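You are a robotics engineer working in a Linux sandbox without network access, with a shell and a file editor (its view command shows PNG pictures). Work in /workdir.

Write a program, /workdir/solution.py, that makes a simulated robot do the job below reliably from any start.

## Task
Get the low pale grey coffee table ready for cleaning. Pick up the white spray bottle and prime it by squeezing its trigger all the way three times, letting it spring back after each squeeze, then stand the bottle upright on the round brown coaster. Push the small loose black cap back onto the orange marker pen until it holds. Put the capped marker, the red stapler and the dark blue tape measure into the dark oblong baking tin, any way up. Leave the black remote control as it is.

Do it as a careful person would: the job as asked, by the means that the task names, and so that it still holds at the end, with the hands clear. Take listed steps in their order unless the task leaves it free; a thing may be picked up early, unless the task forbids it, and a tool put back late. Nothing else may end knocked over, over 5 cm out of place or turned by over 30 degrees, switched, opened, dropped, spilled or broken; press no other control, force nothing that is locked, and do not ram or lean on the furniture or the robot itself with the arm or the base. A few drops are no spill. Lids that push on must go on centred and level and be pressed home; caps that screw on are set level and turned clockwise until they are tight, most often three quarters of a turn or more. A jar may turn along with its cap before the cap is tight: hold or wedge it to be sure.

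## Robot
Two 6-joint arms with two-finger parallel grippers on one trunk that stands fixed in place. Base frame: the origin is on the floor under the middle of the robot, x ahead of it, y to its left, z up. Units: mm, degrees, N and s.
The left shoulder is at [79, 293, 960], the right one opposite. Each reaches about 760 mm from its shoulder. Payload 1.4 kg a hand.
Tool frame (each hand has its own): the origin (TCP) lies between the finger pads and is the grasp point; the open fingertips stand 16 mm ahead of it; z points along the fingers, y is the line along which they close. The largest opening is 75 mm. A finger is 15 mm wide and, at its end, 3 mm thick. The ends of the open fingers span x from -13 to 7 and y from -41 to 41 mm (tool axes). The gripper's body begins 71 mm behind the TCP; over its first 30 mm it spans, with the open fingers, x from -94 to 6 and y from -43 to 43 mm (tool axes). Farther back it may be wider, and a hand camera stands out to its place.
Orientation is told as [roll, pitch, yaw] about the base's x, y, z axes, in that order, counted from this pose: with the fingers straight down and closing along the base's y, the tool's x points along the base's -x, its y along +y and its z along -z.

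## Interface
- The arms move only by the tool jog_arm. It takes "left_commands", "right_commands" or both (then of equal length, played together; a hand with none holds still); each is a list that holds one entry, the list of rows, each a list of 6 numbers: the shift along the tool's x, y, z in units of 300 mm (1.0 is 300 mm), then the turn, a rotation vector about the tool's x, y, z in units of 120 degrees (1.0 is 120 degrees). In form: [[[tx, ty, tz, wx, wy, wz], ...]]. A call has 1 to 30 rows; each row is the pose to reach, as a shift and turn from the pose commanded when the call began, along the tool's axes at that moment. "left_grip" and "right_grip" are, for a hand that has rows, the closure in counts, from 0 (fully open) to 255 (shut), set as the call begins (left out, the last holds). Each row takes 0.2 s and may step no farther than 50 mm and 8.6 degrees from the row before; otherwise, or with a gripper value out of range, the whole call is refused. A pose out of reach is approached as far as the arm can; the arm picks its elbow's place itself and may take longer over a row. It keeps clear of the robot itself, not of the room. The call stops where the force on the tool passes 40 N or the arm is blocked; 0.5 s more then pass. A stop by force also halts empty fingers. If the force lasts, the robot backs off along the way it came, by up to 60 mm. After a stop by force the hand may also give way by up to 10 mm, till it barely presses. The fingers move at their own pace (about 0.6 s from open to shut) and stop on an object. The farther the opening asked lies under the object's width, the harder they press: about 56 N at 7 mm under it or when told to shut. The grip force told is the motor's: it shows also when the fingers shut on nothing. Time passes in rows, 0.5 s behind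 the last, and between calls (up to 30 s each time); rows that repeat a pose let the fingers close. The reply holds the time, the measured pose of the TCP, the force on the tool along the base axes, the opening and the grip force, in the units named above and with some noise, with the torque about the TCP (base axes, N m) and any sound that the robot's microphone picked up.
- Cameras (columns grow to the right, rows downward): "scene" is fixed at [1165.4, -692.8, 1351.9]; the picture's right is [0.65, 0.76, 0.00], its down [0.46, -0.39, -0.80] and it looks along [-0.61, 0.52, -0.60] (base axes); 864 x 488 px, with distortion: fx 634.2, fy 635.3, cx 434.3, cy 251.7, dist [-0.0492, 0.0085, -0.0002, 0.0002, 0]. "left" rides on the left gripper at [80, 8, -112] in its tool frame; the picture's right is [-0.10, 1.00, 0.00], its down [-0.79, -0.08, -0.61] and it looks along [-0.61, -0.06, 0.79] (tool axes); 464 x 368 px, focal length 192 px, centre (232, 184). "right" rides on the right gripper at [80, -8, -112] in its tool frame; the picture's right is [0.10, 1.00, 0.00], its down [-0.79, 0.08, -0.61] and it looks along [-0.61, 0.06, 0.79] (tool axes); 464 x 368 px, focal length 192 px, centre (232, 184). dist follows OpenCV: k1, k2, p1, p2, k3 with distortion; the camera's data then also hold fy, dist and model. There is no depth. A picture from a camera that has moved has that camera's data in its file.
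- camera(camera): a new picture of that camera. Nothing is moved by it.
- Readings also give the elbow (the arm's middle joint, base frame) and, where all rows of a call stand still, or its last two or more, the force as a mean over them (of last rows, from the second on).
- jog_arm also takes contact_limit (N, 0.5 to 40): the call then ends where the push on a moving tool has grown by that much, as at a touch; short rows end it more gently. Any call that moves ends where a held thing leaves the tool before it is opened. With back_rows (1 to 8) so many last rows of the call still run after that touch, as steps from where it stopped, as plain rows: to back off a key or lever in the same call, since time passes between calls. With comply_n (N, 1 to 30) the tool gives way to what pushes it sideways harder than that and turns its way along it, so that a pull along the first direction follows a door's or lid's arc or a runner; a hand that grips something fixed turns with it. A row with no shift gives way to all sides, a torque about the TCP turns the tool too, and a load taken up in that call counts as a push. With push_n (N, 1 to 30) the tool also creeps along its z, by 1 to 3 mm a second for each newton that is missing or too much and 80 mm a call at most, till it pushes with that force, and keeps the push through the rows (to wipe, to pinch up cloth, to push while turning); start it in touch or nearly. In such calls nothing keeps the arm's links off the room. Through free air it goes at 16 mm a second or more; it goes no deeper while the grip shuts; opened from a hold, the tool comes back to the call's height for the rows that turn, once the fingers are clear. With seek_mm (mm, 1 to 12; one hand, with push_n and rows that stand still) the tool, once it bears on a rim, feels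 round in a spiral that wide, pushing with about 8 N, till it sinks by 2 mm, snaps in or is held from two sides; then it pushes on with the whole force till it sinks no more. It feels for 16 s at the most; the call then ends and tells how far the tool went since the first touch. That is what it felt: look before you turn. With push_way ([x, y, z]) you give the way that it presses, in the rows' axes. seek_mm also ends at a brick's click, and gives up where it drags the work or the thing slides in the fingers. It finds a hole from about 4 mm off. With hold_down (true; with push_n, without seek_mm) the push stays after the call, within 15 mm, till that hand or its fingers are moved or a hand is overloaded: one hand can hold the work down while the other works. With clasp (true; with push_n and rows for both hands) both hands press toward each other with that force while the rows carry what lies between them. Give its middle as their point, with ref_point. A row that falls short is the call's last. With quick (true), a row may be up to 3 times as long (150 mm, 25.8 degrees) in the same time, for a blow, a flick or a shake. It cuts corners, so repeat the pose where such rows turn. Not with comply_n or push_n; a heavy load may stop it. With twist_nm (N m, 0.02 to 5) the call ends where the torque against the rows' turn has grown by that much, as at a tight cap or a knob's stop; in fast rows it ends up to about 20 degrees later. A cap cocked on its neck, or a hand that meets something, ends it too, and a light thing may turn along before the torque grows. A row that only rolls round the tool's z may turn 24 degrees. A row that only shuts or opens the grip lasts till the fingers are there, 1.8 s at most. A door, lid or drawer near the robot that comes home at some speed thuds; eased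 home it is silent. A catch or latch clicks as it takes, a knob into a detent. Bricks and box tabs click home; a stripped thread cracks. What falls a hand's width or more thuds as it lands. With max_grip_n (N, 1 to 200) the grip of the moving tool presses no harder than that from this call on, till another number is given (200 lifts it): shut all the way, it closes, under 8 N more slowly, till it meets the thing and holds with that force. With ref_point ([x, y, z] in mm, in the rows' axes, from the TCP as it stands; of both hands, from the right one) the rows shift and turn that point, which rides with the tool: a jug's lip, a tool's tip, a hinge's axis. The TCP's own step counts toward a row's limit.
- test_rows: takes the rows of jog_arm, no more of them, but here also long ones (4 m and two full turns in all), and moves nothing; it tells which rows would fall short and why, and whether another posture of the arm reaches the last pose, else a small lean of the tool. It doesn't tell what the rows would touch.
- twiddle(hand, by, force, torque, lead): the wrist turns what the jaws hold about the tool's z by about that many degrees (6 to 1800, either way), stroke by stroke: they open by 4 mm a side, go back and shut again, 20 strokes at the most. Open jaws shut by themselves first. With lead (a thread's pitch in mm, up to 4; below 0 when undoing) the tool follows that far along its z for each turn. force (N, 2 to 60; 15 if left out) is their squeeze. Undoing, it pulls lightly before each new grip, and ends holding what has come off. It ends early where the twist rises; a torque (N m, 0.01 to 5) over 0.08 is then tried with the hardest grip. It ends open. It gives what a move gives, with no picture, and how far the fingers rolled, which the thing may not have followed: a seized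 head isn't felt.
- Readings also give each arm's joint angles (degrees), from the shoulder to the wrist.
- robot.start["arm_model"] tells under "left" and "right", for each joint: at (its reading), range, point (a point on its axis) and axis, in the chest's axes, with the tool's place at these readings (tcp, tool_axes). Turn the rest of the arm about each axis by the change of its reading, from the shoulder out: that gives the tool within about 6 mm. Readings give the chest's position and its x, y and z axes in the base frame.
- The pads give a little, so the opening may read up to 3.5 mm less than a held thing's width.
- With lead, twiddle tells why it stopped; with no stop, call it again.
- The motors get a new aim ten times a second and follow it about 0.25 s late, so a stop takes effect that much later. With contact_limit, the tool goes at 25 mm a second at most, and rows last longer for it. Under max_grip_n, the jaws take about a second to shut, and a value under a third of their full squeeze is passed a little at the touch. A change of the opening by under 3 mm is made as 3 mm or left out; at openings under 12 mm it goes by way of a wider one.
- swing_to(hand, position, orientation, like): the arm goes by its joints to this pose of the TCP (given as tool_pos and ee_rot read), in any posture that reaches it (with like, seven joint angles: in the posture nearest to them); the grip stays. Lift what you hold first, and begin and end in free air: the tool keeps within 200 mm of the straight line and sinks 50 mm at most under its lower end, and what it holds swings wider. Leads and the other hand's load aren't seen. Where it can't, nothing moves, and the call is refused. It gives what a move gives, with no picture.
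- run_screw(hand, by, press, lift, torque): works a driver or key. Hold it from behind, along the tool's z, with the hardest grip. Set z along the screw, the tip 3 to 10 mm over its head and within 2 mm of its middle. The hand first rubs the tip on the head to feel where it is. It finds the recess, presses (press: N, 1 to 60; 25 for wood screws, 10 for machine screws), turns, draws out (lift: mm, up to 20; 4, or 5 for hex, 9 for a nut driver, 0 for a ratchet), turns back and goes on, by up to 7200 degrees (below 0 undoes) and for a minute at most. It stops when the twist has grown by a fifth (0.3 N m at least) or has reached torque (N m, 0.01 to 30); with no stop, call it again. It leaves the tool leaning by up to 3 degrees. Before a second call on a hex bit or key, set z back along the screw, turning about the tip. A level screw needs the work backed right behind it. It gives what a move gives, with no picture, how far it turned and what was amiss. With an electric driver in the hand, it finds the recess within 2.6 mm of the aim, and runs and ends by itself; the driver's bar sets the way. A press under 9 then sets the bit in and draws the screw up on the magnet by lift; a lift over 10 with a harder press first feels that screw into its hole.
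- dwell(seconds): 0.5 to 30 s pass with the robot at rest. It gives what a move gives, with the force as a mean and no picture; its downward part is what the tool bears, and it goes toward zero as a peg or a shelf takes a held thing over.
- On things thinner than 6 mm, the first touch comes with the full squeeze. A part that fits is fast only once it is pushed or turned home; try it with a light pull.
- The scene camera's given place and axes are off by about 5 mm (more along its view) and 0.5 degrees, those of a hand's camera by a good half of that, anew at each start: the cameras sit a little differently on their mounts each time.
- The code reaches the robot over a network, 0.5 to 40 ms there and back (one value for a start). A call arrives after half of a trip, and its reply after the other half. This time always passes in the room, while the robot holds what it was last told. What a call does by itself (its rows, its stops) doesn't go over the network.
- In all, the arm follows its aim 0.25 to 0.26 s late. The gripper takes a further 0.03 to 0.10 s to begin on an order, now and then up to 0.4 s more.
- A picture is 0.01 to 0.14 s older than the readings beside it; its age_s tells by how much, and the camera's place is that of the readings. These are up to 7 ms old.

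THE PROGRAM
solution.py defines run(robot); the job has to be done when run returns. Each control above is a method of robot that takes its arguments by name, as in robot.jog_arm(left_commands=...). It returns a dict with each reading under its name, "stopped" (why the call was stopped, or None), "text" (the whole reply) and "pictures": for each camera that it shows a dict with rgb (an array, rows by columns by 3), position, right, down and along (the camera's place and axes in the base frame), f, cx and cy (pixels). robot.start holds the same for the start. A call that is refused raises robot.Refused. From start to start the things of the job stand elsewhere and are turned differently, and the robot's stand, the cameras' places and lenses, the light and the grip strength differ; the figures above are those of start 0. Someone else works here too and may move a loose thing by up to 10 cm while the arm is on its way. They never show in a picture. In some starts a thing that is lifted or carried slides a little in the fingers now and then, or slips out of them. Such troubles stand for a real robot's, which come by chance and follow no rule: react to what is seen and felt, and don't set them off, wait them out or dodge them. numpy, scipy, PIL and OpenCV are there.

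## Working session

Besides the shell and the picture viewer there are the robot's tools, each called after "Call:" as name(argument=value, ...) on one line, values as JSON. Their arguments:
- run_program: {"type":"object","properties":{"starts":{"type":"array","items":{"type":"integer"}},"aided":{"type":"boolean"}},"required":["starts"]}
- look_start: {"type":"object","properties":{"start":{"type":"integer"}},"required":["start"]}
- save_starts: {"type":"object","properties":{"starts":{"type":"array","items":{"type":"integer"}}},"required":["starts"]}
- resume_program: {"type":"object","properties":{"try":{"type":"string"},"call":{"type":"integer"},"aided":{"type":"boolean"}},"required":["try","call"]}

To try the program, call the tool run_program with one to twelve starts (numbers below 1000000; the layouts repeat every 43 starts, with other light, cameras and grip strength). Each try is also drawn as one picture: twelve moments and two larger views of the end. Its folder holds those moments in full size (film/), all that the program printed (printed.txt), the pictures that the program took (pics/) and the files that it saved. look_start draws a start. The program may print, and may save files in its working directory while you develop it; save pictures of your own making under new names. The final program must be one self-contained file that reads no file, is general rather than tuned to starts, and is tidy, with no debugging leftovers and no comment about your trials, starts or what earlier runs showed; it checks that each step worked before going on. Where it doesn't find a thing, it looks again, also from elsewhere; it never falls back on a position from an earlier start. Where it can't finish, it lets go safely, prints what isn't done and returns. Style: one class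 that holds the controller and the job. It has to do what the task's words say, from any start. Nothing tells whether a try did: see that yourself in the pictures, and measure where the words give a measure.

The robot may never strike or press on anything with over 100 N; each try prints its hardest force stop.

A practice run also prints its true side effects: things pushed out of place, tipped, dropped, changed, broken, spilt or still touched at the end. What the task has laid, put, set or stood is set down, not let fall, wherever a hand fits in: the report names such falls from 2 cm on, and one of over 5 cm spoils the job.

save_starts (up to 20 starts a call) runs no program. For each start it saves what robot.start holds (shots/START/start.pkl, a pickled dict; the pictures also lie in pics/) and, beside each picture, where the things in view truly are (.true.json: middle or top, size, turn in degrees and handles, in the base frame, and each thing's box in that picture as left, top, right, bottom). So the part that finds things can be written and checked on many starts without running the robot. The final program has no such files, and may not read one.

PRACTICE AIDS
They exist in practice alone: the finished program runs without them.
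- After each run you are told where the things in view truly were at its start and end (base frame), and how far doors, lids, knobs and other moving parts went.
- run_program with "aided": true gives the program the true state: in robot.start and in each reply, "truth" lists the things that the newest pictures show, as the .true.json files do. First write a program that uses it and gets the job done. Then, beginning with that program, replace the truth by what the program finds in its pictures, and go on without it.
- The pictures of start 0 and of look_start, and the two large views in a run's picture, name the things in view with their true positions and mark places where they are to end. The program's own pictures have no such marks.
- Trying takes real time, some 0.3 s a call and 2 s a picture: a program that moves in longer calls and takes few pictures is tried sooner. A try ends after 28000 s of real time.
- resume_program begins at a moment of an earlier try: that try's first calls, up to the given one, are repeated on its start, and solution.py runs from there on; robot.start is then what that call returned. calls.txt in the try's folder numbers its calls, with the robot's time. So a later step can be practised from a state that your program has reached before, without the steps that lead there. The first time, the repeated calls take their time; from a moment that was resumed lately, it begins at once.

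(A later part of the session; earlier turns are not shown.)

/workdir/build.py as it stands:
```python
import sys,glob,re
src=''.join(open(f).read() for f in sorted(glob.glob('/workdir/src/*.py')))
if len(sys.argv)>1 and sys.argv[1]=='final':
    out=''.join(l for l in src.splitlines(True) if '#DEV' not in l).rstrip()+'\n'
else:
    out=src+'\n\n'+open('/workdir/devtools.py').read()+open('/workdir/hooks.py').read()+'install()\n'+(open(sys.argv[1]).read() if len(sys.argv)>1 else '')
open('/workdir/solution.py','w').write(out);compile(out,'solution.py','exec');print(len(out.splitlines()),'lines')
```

View /workdir/runs/046_start69/film.png

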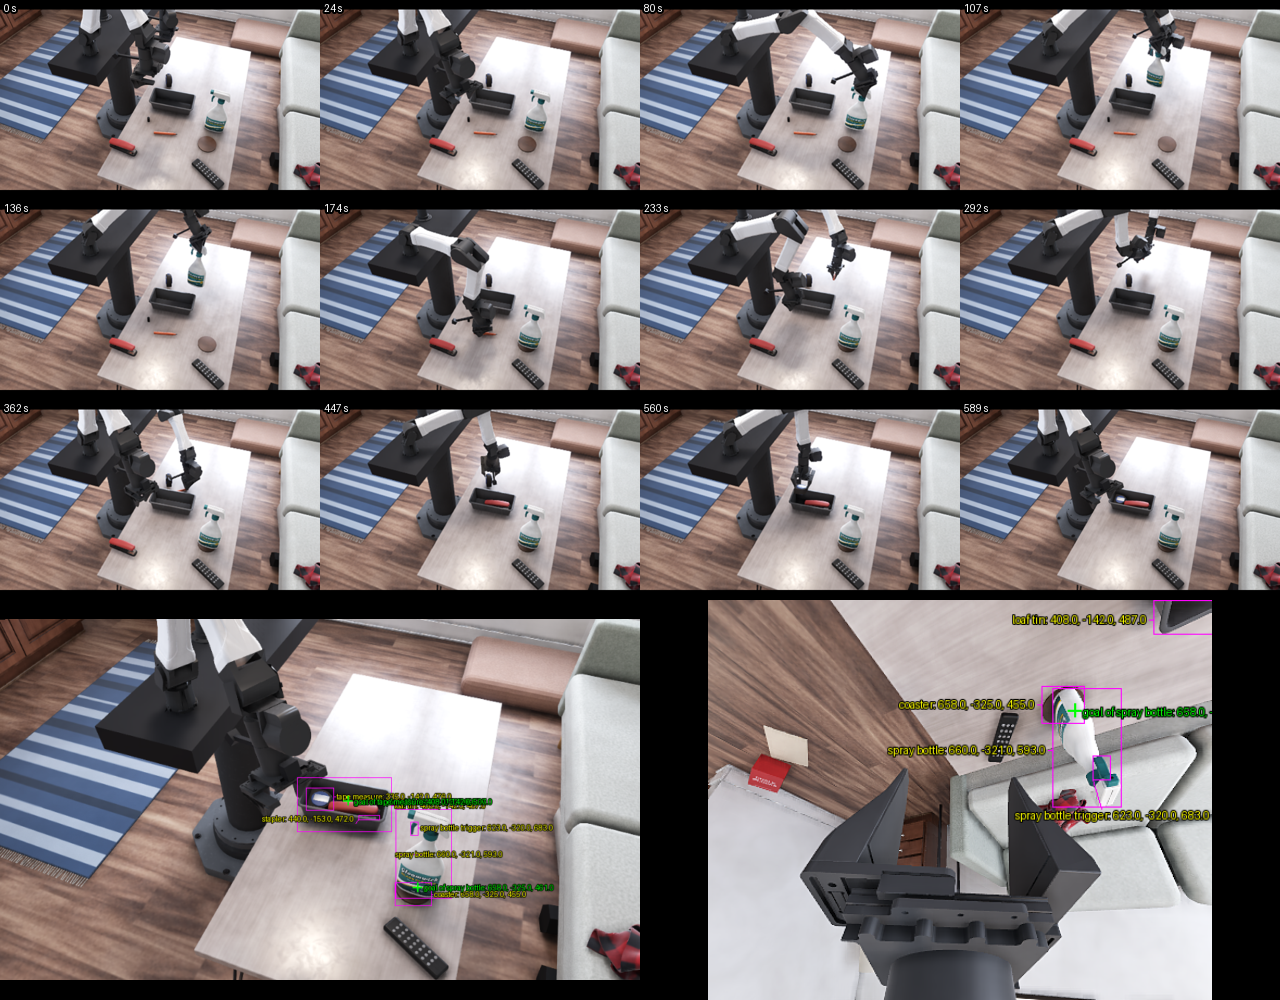

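```bash
cd /workdir && ls src && wc -l src/* && (OMP_NUM_THREADS=1 timeout 500 python t_job.py 1 3 7 2>&1 | tail -30)
```

```text
a_geometry.py
b_arm.py
c_shapes.py
cc_grips.py
d_vision.py
e_belief.py
f_motion.py
g_handling.py
h_bottle.py
i_cap.py
j_tin.py
k_job.py
   119 src/a_geometry.py
    92 src/b_arm.py
   180 src/c_shapes.py
   115 src/cc_grips.py
   311 src/d_vision.py
   301 src/e_belief.py
   450 src/f_motion.py
   325 src/g_handling.py
   144 src/h_bottle.py
   270 src/i_cap.py
    67 src/j_tin.py
    83 src/k_job.py
  2457 total
 3  70s botL capL capL penL capR marR staL staR tapR   
 7  36s botL penR capL marL staR tapL   
```

```bash
cd /workdir && cp -r src src_047 && python build.py final && awk 'length>100' solution.py | head; grep -n "LOG\|SHOW\|CHECK\|#DEV" solution.py | head; python -c "import solution; print('ok')"; wc -l solution.py
```

```text
2416 lines
ok
2416 solution.py
```

```bash
cd /workdir && cat build.py && cat solution.py | sed -n 1,520p
```

```text
import sys,glob,re
src=''.join(open(f).read() for f in sorted(glob.glob('/workdir/src/*.py')))
if len(sys.argv)>1 and sys.argv[1]=='final':
    out=''.join(l for l in src.splitlines(True) if '#DEV' not in l).rstrip()+'\n'
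else:
    out=src+'\n\n'+open('/workdir/devtools.py').read()+open('/workdir/hooks.py').read()+'install()\n'+(open(sys.argv[1]).read() if len(sys.argv)>1 else '')
open('/workdir/solution.py','w').write(out);compile(out,'solution.py','exec');print(len(out.splitlines()),'lines')
"""Gets the coffee table ready for cleaning.

Models of the things are fitted to the cameras' pictures, and a filter learns
from these fits where the things are and how far the arms' readings are off.
Each step is planned from what was seen last, is checked, and is begun anew
after a mishap.
"""

import functools
import heapq
import itertools
from collections import namedtuple
from types import SimpleNamespace

import cv2
import numpy as np
from scipy.ndimage import maximum_filter, minimum_filter
from scipy.spatial import ConvexHull
from scipy.spatial.transform import Rotation

# Lengths are in mm, angles in degrees. A pose is a 4 x 4 matrix; a twist is a
# small motion in a pose's own axes: rotation vector first, then shift.

X, Y, Z = np.eye(3)
RAD = np.pi / 180


def unit(v):
    return v / np.linalg.norm(v, axis=-1, keepdims=True)


def skew(v):
    return np.array([[0, -v[2], v[1]], [v[2], 0, -v[0]], [-v[1], v[0], 0.0]])


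def shift(x=0.0, y=0.0, z=0.0):
    pose = np.eye(4)
    pose[:3, 3] = x, y, z
    return pose


def turn(axis, angle):
    """The pose turned about a unit axis, by one angle or by each of many."""
    k, angle = np.zeros((4, 4)), np.asarray(angle)[..., None, None] * RAD
    k[:3, :3] = skew(axis)
    return np.eye(4) + np.sin(angle) * k + (1 - np.cos(angle)) * (k @ k)


def spun(pose, angle, axis=Z):
    """A pose turned on the spot about one of the room's directions."""
    return shift(*pose[:3, 3]) @ turn(axis, angle) @ shift(*-pose[:3, 3]) @ pose


def from_twist(twist):
    angle = np.linalg.norm(twist[:3])
    return shift(*twist[3:]) @ turn(np.array(twist[:3]) / (angle or 1), angle)


def to_twist(pose):
    return np.r_[Rotation.from_matrix(pose[:3, :3]).as_rotvec() / RAD, pose[:3, 3]]


def inverse(pose):
    back = np.eye(4)
    back[:3, :3] = pose[:3, :3].T
    back[:3, 3] = -pose[:3, 3] @ pose[:3, :3]
    return back


def carry(pose, points):
    return np.asarray(points) @ pose[:3, :3].T + pose[:3, 3]


def apart(a, b):
    """The distance and the angle between two poses."""
    cosine = (np.sum(a[:3, :3] * b[:3, :3]) - 1) / 2
    return np.linalg.norm(a[:3, 3] - b[:3, 3]), np.arccos(np.clip(cosine, -1, 1)) / RAD


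def between(a, b, step):
    """The poses on the straight way from a to b, a step (mm) or less apart, a left out."""
    twist = to_twist(inverse(a) @ b)
    count = int(max(np.linalg.norm(twist[3:]), 5.5 * np.linalg.norm(twist[:3])) / step) + 1
    return [a @ from_twist(twist * (i + 1) / count) for i in range(count)]


def paced(poses, pace):
    """A path of poses cut into steps of the given length, shorter at both ends."""
    run = np.cumsum([0] + [max(distance, 5.5 * angle) + 1e-6
                           for distance, angle in map(apart, poses, poses[1:])])
    speeds = np.arange(np.ceil(run[-1] / pace) + 1)
    speeds = np.minimum(np.minimum(speeds, speeds[::-1]) + 0.5, 1)
    marks = np.interp(speeds.cumsum() * run[-1] / speeds.sum(), run, np.arange(len(run)))
    firsts = np.minimum(marks.astype(int), len(poses) - 2)
    return [poses[i] @ from_twist(to_twist(inverse(poses[i]) @ poses[i + 1]) * (mark - i))
            for i, mark in zip(firsts, marks)]


def lever(frame, body):
    """Maps a twist of a frame to the twist of a body that rides on it."""
    seen = inverse(body) @ frame
    matrix = np.zeros((6, 6))
    matrix[:3, :3] = matrix[3:, 3:] = seen[:3, :3]
    matrix[3:, :3] = skew(seen[:3, 3]) @ seen[:3, :3] * RAD
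    return matrix


def heading(v):
    return np.arctan2(v[1], v[0]) / RAD


def wrap(angle):
    return (angle + 180) % 360 - 180


def ramp(value, zero, one):
    return np.clip((value - zero) / (one - zero), 0, 1)


# The arms. Joints: base yaw, shoulder, elbow and wrist pitch, wrist yaw, roll.

SIDE = {"left": 1, "right": -1}
OTHER = {"left": "right", "right": "left"}
LINKS = [((0, 0, 0), 2), ((20, 0, 0), 1), ((0, 0, 264), 1),
         ((-60, 0, 245), 1), ((0, 0, 74), 0), ((0, 0, 0), 2)]
WRIST_TO_TCP = np.array([44, 0, 166.3])
LOWEST = np.array([-110, -84, 23, -85, -83, -115])
HIGHEST = np.array([110, 119, 165, 85, 83, 115])
STIFFNESS = np.array([80, 80, 80, 10, 10, 10]) * 1000 * RAD  # N mm a degree
MOST_SAG = np.array([1, 4, 4, 12, 8, 3])
FINGERS_DOWN = turn(Y, 180)


def arm_base(hand):
    return np.array([60, 300 * SIDE[hand], 960.0])


def link_poses(hand, joints):
    """The poses of the six links, and last of the tool, for one or many postures."""
    poses = [shift(*arm_base(hand))]
    for (offset, axis), angle in zip(LINKS, joints.T):
        poses.append(poses[-1] @ shift(*offset) @ turn((X, Y, Z)[axis], angle))
    return poses[1:] + [poses[-1] @ shift(*WRIST_TO_TCP)]


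def tool_at(hand, joints):
    return link_poses(hand, joints)[-1]


def joints_for(hand, tool):
    """The elbow-up joint angles for one or many tool poses; NaN where it is too far."""
    x, y, z = (tool[..., :3, 3] - tool[..., :3, :3] @ WRIST_TO_TCP - arm_base(hand)).T
    yaw = np.arctan2(y, x)
    ahead = np.cos(yaw) * tool[..., 0, :3].T + np.sin(yaw) * tool[..., 1, :3].T
    aside = np.cos(yaw) * tool[..., 1, :3].T - np.sin(yaw) * tool[..., 0, :3].T
    pitch = np.arctan2(ahead[2], tool[..., 2, 2])
    out, up = np.hypot(x, y) - 20 - 74 * np.sin(pitch), z - 74 * np.cos(pitch)
    upper, fore = 264, np.hypot(60, 245)
    cosine = (out**2 + up**2 - upper**2 - fore**2) / (2 * upper * fore)
    bend = np.arccos(np.where(abs(cosine) > 1, np.nan, cosine))
    shoulder = np.arctan2(out, up) - np.arctan2(fore * np.sin(bend), upper + fore * cosine)
    elbow = bend + np.arctan2(60, 245)
    return wrap(np.array([yaw, shoulder, elbow, pitch - shoulder - elbow,
                          np.arcsin(np.clip(-aside[2], -1, 1)),
                          np.arctan2(aside[0], aside[1])]).T / RAD)


def yielding(links, point, force):
    """How many degrees the soft joints give under a force at a point."""
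    torques = [np.sum(np.cross(point - link[..., :3, 3], force) * link[..., :3, axis], axis=-1)
               for link, (_, axis) in zip(links, LINKS)]
    return np.array(torques).T / STIFFNESS


def friction(links):
    """How many degrees the joints trail their command; the more, the farther the arm is out."""
    out = np.linalg.norm((links[5] - links[0])[:2, 3]) / 400
    growth = np.array([0, 0.47, 0.37, 0.36, 0, 0])
    return np.maximum([0.14, 0.27, -0.14, -0.2, 0.27, 0.2] + out * growth, 0.05)


def aimed(point, yaw, tilt, roll=0):
    """A tool pose whose fingers are raised by a tilt from straight down toward a yaw."""
    return shift(*point) @ turn(Z, yaw) @ turn(Y, 180 - tilt) @ turn(Z, roll)


def parked(hand):
    """The joints of an arm that waits, high up and out at its side."""
    return np.array([30 * SIDE[hand], 20, 115, 25, 0, 0])


def travel(a, b):
    """Roughly how far the hand goes between two sets of joint angles."""
    return np.linalg.norm((a - b) * [7, 8, 6, 4, 3, 1.5], axis=-1)


def strain(hand, joints):
    """How awkward postures are: 0 while no joint is near its end, infinite at an end.

    A nearly straight elbow follows its commands badly, and a low one may meet the trunk.
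    """
    yaw, shoulder = joints[..., 0] * RAD, joints[..., 1] * RAD
    ahead = (20 + 264 * np.sin(shoulder)) * np.cos(np.minimum(SIDE[hand] * yaw, 0))
    elbow = np.maximum((ahead - 150) / 2, 88 - joints[..., 1])
    spare = np.concatenate([np.minimum(joints - LOWEST, HIGHEST - joints), elbow[..., None]],
                           axis=-1)
    costs = ramp(spare, 20, 0) ** 2
    costs[..., 2] += 3 * ramp(joints[..., 2], 52, 23) ** 2
    return np.where(spare > 2, costs, np.inf).sum(axis=-1)


# Shapes are lists of convex parts. A standing thing has its origin under its
# middle; the pen and the cap have theirs in the middle, with z toward the tip.

Part = namedtuple("Part", "colour points planes centre radius")


def solid(colour, *point_sets):
    points = np.vstack(point_sets)
    hull = ConvexHull(points)
    centre = (points.min(axis=0) + points.max(axis=0)) / 2
    return Part(colour, points[hull.vertices], np.unique(hull.equations.round(3), axis=0),
                centre, np.linalg.norm(points - centre, axis=1).max())


def ring(z, long, wide=None, corner=None, x=0):
    """A level circle, or a rectangle with round corners, by its half sizes."""
    wide = wide or long
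    corner = corner or wide
    angles = np.arange(7.5, 360, 15) * RAD
    cos, sin = np.cos(angles), np.sin(angles)
    return np.c_[x + np.sign(cos) * (long - corner) + corner * cos,
                 np.sign(sin) * (wide - corner) + corner * sin, z + 0 * cos]


def slab(half, *profile):
    """A profile in the x-z plane, drawn out to both sides."""
    return np.array([(x, y, z) for x, z in profile for y in (-half, half)], float)


def box(xs, ys, zs):
    return np.array(list(itertools.product(xs, ys, zs)), float)


def placed(pose, shape):
    """A shape carried to a pose."""
    back = inverse(pose)
    return [Part(part.colour, carry(pose, part.points), part.planes @ back,
                 carry(pose, part.centre), part.radius) for part in shape]


def parting(a, b):
    """A lower bound of the distance between two parts, by Gilbert's descent."""
    way, best = a.points.mean(axis=0) - b.points.mean(axis=0), -np.inf
    for _ in range(14):
        nearest = a.points[(a.points @ way).argmin()] - b.points[(b.points @ way).argmax()]
        best = max(best, nearest @ way / np.sqrt(way @ way + 1e-9))
        step = nearest - way
        way = way + step * min(max(-way @ step / (step @ step + 1e-9), 0), 1)
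    return best


def gap(these, those, most=60.0):
    """A lower bound of the distance between two shapes, negative where they overlap."""
    if not those:
        return most
    rough = np.linalg.norm(np.array([a.centre for a in these])[:, None]
                           - [b.centre for b in those], axis=2)
    rough -= np.add.outer([a.radius for a in these], [b.radius for b in those])
    for i, j in zip(*np.nonzero(rough < most)):
        a, b, bound = these[i], those[j], rough[i, j]
        for one, other in ((a, b), (b, a)):
            if bound < most:
                heights = (one.points @ other.planes[:, :3].T).min(axis=0) + other.planes[:, 3]
                bound = max(bound, heights.max())
        if -25 < bound < min(most, 14):
            bound = max(bound, parting(a, b))
        most = min(most, bound)
    return most


TABLE = 452
SHAPES = {
    "tin": [solid("dark", ring(0, 104.6, 44.7, 6), ring(67.5, 119.1, 58.6, 12)),
            solid("dark", ring(67.5, 125, 65.2, 17.6), ring(69.5, 125, 65.2, 17.6))],
    "coaster": [solid("brown", ring(0, 48), ring(6, 48))],
    "bottle": [
        solid("teal", ring(208.7, 16.1, x=2), ring(226, 16.1, x=2)),
        solid("teal", ring(226, 10.3, x=2), ring(239, 10.3, x=2)),
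        solid("teal", box((-55.5, -44.1), (-7.4, 7.4), (252.3, 266.9))),
        solid("teal", slab(6.4, (-37.7, 247), (-30.5, 245), (-44.1, 220.9), (-38.2, 220.9))),
        solid("teal", slab(6.4, (-44.1, 220.9), (-38.2, 220.9), (-41.4, 201.3), (-37.1, 201.3))),
        solid(None, slab(12.5, (-43, 249), (-43, 270), (24, 268), (34, 260), (38, 246),
                         (16, 238), (-10, 240))),
        solid(None, slab(12.5, (16, 238), (38, 246), (42, 232), (37, 226))),
        solid(None, ring(178, 13, x=2), ring(207, 13, x=2)),
        solid(None, ring(0, 54, 29, x=2), ring(100, 54, 29, x=2), ring(130, 41, 25, x=2),
              ring(178, 14, x=2))],
    "stapler": [
        solid("dark", ring(0, 74.3, 18.5, 11.9), ring(6.6, 74.3, 18.5, 11.9)),
        solid("red", slab(15.7, (-70.6, 46.1), (-70.2, 51), (69.4, 27.2), (69.5, 36.4)),
              slab(17.8, (-39.4, 44.2), (-39.2, 52.8), (21.1, 35.8), (19.7, 46.2)),
              slab(11.1, (-66.1, 56.4), (-30, 59), (10, 55.3), (45.4, 47.4), (65.1, 39.2))),
        solid(None, box((36, 66), (-14, 14), (8, 28))),
        solid(None, slab(9, (-70, 32), (-70, 45), (36, 20), (36, 32)))],
    "pen": [solid("orange", ring(-61.9, 6.8), ring(41.6, 6.8)),
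            solid("orange", ring(41.6, 4.85), ring(53.1, 4.85)),
            solid(None, ring(53.1, 1.8), ring(62, 1.5))],
    "tape": [solid("dark", slab(15, (-27.3, 0.6), (-35.7, 9.6), (-36.1, 32.3), (-31.1, 50.3),
                                (-18.1, 62.4), (0, 67.2), (16.6, 63.6), (28.3, 53),
                                (33.9, 30.6), (35.5, 1.3)))],
    "remote": [solid("dark", ring(1, 22.5, 85, 5), ring(17, 22.5, 85, 5))],
    "cap": [solid("dark", ring(-15.5, 7), ring(15.5, 7))],
}
MOUTH = 43.5  # where the cap's mouth sits on the pen
SHAPES["marker"] = [SHAPES["pen"][0], *placed(shift(z=MOUTH + 15.5), SHAPES["cap"])]
PEN_TIP = [solid("orange", ring(5, 6.8), ring(41.6, 6.8)), *SHAPES["pen"][1:],
           solid(None, ring(-61.9, 6.8), ring(5, 6.8))]
TIN_WALLS = ([solid(None, side * box((-105, 105), (43, 45), (0,)),
                    side * box((-125, 125), (57.5, 65.2), (69.5,)))
              for side in ([1, 1, 1], [1, -1, 1])]
             + [solid(None, side * box((103, 105), (-45, 45), (0,)),
                      side * box((118, 125), (-65, 65), (69.5,)))
                for side in ([1, 1, 1], [-1, 1, 1])])
# The tin's foot fades into its shadow, so only the edge of its mouth is fitted.
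EDGES = {"tin": [solid("dark", ring(69, 119, 59, 12), ring(69.5, 119, 59, 12))]}
WEIGHTS = {"bottle": 8, "stapler": 2.4, "tape": 2.2}  # N
SYMMETRY = {"tin": 180, "remote": 180, "coaster": 5}
ROUGHNESS = {"tin": 1.2, "tape": 1.0, "stapler": 0.8, "remote": 0.7, "pen": 0.25, "cap": 0.25,
             "marker": 0.25}

# The ways a thing can rest on the table, the usual one first.

UPRIGHT = shift(z=TABLE)
RESTS = {name: [UPRIGHT] for name in SHAPES}
RESTS["pen"] = RESTS["marker"] = [shift(z=TABLE + 6.8) @ turn(Y, 90)]
RESTS["cap"] = [shift(z=TABLE + 15.5), shift(z=TABLE + 7) @ turn(Y, 90)]
for _name, _half in (("bottle", 29), ("stapler", 18), ("tape", 16)):
    RESTS[_name] += [shift(z=TABLE + _half) @ turn(X, angle) for angle in (90, -90)]


def main_part(name):
    return SHAPES[name][1 if name == "stapler" else 0]


def way_of_resting(name, pose):
    return int(np.argmax([rest[2, :3] @ pose[2, :3] for rest in RESTS[name]]))


def settled(name, pose):
    """The resting pose nearest to a pose."""
    if name == "cap" and pose[2, 2] < -0.7:
        pose = pose @ turn(X, 180)
    if name in ("pen", "cap", "marker") and abs(pose[2, 2]) < 0.7:
        pose = pose @ turn(Z, heading(-pose[2, :2]))
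    rest = RESTS[name][way_of_resting(name, pose)]
    spin = pose[:3, :3] @ rest[:3, :3].T
    yaw = heading([spin[0, 0] + spin[1, 1], spin[1, 0] - spin[0, 1]])
    return shift(*pose[:2, 3]) @ turn(Z, yaw) @ rest


# The robot: parts in the axes of the link that carries them; 6 is the tool.

TRUNK = [solid(None, box((-90, 150), (-440, 440), (830, 915))),
         solid(None, box((-90, 90), (-90, 90), (0, 830)))]
ARM = {1: [solid(None, box((-42, 42), (-50, 50), (30, 305)))],
       2: [solid(None, box((-95, 0), (-42, 42), (0, 60)), box((-92, -28), (-38, 38), (275,)))],
       3: [solid(None, box((-90, 32), (-36, 36), (20, 106)))],
       6: [solid(None, ring(-190, 31, x=-44), ring(-101, 31, x=-44)),
           solid(None, box((-94, 6), (-43, 43), (-101, -63))),
           solid(None, box((-14, 80), (-14, 14), (-130, -116))),
           solid(None, slab(22, (72, -117), (88, -104), (107, -127), (92, -141)))]}
FINGER_LEVELS = [(16, -7, 7, 3), (-10, -25, 7.5, 7), (-38, -46, 8, 15.5), (-53, -72, 8, 21),
                 (-71, -94, 8, 24)]
FINGER_RINGS = [box((back, front), (0, thick), (z,)) for z, back, front, thick in FINGER_LEVELS]
FINGER = [solid("dark", *FINGER_RINGS[:2]), solid(None, *FINGER_RINGS[1:3]),
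          solid(None, *FINGER_RINGS[2:])]
MIRROR = np.diag([1.0, -1, 1, 1])


def fingers(opening):
    return (placed(shift(y=opening / 2), FINGER)
            + placed(shift(y=-opening / 2) @ MIRROR, FINGER))


def arm_shape(links, opening):
    """The parts of an arm: those behind the wrist first, the fingers last."""
    return ([part for link, parts in ARM.items() for part in placed(links[link], parts)]
            + placed(links[6], fingers(opening)))


# A grip has a tool's pose in a thing's axes, as it holds and as it comes in. If
# it comes in askew, the closing fingers turn the thing. One that isn't firm only
# serves to bring a thing nearer. For each way that a thing rests, PADS tells
# where the pads go (x, y, height), the hand's headings, the width and a cost.

Grip = namedtuple("Grip", "pose entry width opening cost firm")
ALONG, ROUND = (0, 180), range(0, 360, 15)
PADS = {
    ("bottle", 0): [((x, 0, 254 - x / 7), ALONG, 25, abs(x) / 30) for x in (-14, 0, 14)]
    + [((2, 0, z), ROUND, 29.5, 1.5) for z in (187, 194)],
    ("stapler", 0): [((x, 0, 44 - x / 7), ALONG, 35.5, abs(x) / 40) for x in (-25, 0, 25)],
    ("tape", 0): [((x, 0, z), ALONG, 31, abs(x) / 25 + (z - 44) / 15)
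                  for x, z in ((0, 44), (-14, 44), (14, 44), (0, 55))],
    ("pen", 0): [((x, 0, 7), ALONG, 13.6, abs(x) / 100) for x in (-46, -35, -22, -10, 20)],
    ("marker", 0): [((x, 0, 7), ALONG, 13.6, abs(x) / 100) for x in (-40, -20, 0, 20)],
    ("cap", 0): [((0, 0, 25), ROUND, 14, 0), ((0, 0, 29), ROUND, 14, 1.5)],
    ("cap", 1): [((0, 0, 7), ALONG, 14, 0)],
}
# A stapler on its side is taken at the hinge, where the fingers can't work it.
for _rest, _side in ((1, -1), (2, 1)):
    PADS["bottle", _rest] = [((2, 190 * _side, 29), (90, 270), 29.5, 0)]
    PADS["stapler", _rest] = [((59, 23 * _side, 20), ALONG, 47.5, 0)]
    PADS["tape", _rest] = [((0, 33.6 * _side, height), ALONG, 66.5, 0) for height in (20, 28)]
    PADS["tape", _rest] += [((-1.2, 33.6 * _side, 24), (90, 270), 69.5, 5)]
YAWS = turn(Z, range(0, 360, 10))
TILTS = (-30, -20, -10, 0, 10, 20, 30, 39, 46, 52, 57, 62, 68, 76, 85)
# The ways to come in: how far askew, how far leaning to a side, the spare
# opening, and how far the fingers stay short. The crooked ones are for long reaches.
ENTRIES = [(0, 0, 28, 0), (0, 0, 18, 0), (0, 0, 11, 0), (0, 0, 24, 9)]
CROOKED = {"bottle": [(18, 0, 36, 0)],
           "stapler": [(15, 0, 33, 0), (30, 0, 40, 0), (42, 0, 40, 6), (0, 26, 40, 6),
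                       (0, 38, 40, 6), (14, 32, 40, 6), (28, 26, 40, 6)],
           "tape": [(15, 0, 33, 0), (30, 0, 44, 6), (0, 26, 40, 6), (0, 38, 40, 6)],
           "pen": [(20, 0, 38, 0), (40, 0, 50, 0), (58, 0, 61, 0)],
           "marker": [(20, 0, 38, 0)],
           "cap": [(0, 0, 24, 12.5)]}


def lowest(shape):
    return min(part.points[:, 2].min() for part in shape)


def hand_shape(pose, opening):
    return placed(pose, ARM[6] + fingers(opening))


@functools.cache
def grips(name, rest):
    """The grips on a thing that rests in a given way."""
    resting, found = RESTS[name][rest], []
    thing = placed(resting, SHAPES[name])
    entries = ENTRIES + sorted({
        entry for askew, lean, spare, short in CROOKED[name] if rest == 0
        for entry in itertools.product((askew, -askew), (lean, -lean), [spare], [short])})
    for (x, y, height), yaws, width, cost in PADS[name, rest]:
        for yaw, tilt, (askew, lean, spare, short) in itertools.product(yaws, TILTS, entries):
            if short and height < 20:
                continue
            pose = aimed((x, y, TABLE + height + abs(lean) / 13), yaw, tilt)
            pose = spun(pose, lean, turn(Z, yaw)[:3, 0]) @ shift(z=-short)
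            pose[2, 3] += max(0, TABLE + 1.5 - lowest(placed(pose, FINGER)))
            entry, opening = spun(pose, askew), min(width + spare, 75)
            hands = [hand_shape(entry @ shift(z=-back), opening) for back in (0, 25)]
            hands.append(hand_shape(pose, width + 8 + abs(lean) / 2))
            if (lowest(hands[0][:4]) > TABLE + 6 and lowest(hands[0]) > TABLE + 1
                    and all(gap(hand, thing, 2) > 1.5 for hand in hands)):
                awkward = ((tilt / 60) ** 2 + max(0, 28 - spare) / 14
                           + (abs(askew) + abs(lean)) / 10 + short / 4)
                found.append(Grip(inverse(resting) @ pose, inverse(resting) @ entry, width, opening,
                                  cost + awkward, not lean and abs(askew) < 25 and short < 10))
    return found


# The hand that works the trigger comes from either side, with its camera up.

PINCHES = [aimed((-13, 0, 208), yaw, tilt, 180) @ shift(z=-4)
           for yaw in (90, -90) for tilt in (75, 88)]
SQUEEZED = 51  # the opening with the trigger home, at the most
PINCH_FORCE = 35  # N

# Where the things go in the tin (x, y, yaw), so that all three have room.

SLOTS = {"marker": (-24, -24, 0), "stapler": (-24, 13, 0), "tape": (78, 0, 90)}


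@functools.cache
def berths(name, rest, corner):
    """The costs and poses of a thing in the tin's axes: in its slot, for one mirror
    image of the slots, or with none, anywhere in it, and the deeper the better."""
    x, y, yaw = SLOTS[name]
    if corner:
        places = [(abs(nudge) / 20, x * corner[0], (y + nudge) * corner[1], 2)
                  for nudge in (0, 7, -7)]
        yaws, tilts = (yaw, yaw + 180), itertools.product((0, 10, -10, 20, -20), (0, 7, -7))
    else:
        places = [(abs(abs(place[0]) - abs(x)) / 30 + place[2] / 8, *place)
                  for place in box(range(-84, 85, 12), (-20, -10, 0, 10, 20), (2, 17, 28, 39))]
        angles = (20, -20, 45, -45, 65, -65, 90, -90) if name == "tape" and rest else (20, -20)
        yaws = 0, 90, 180, 270
        tilts = [(0, 0), *((lean, 0) for lean in angles), *((0, dip) for dip in angles)]
    found = []
    for yaw, (lean, dip) in itertools.product(yaws, tilts):
        pose = turn(Z, yaw) @ turn(X, lean) @ turn(Y, dip) @ RESTS[name][rest]
        points = np.vstack([part.points for part in placed(pose, SHAPES[name])])
        low, high = points.min(axis=0), points.max(axis=0)
        pose = shift(*-(low + high)[:2] / 2, -low[2]) @ pose
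        askew = abs(lean) / 15 + abs(dip) / 7 if corner else abs(lean + dip) / 60
        found += [(cost + askew, shift(*place) @ pose)
                  for cost, *place in places if place[2] + (high - low)[2] / 2 < 62]
    found = [(cost, pose) for cost, pose in found
             if gap(placed(pose, SHAPES[name]), TIN_WALLS, 1) > 0]
    return (np.array([cost for cost, _ in found]),
            np.reshape([pose for _, pose in found], (-1, 4, 4)))


# Pictures: the outlines of the shapes are laid on colour maps and fitted to edges.

COLOURS = ["red", "orange", "teal", "blue", "brown", "dark"]
Outline = namedtuple("Outline", "points pixels normals colours depths share")
Fit = namedtuple("Fit", "twist weight pull quality shown surprise")


def make_view(camera, picture):
    """A picture freed from distortion, with one map for each colour."""
    focal = np.array([picture["f"], picture.get("fy", picture["f"])])
    centre = np.array([picture["cx"], picture["cy"]]) - 0.5
    rgb = picture["rgb"].astype(np.float32)
    if "dist" in picture:
        lens = np.array([[focal[0], 0, centre[0]], [0, focal[1], centre[1]], [0, 0, 1]])
```

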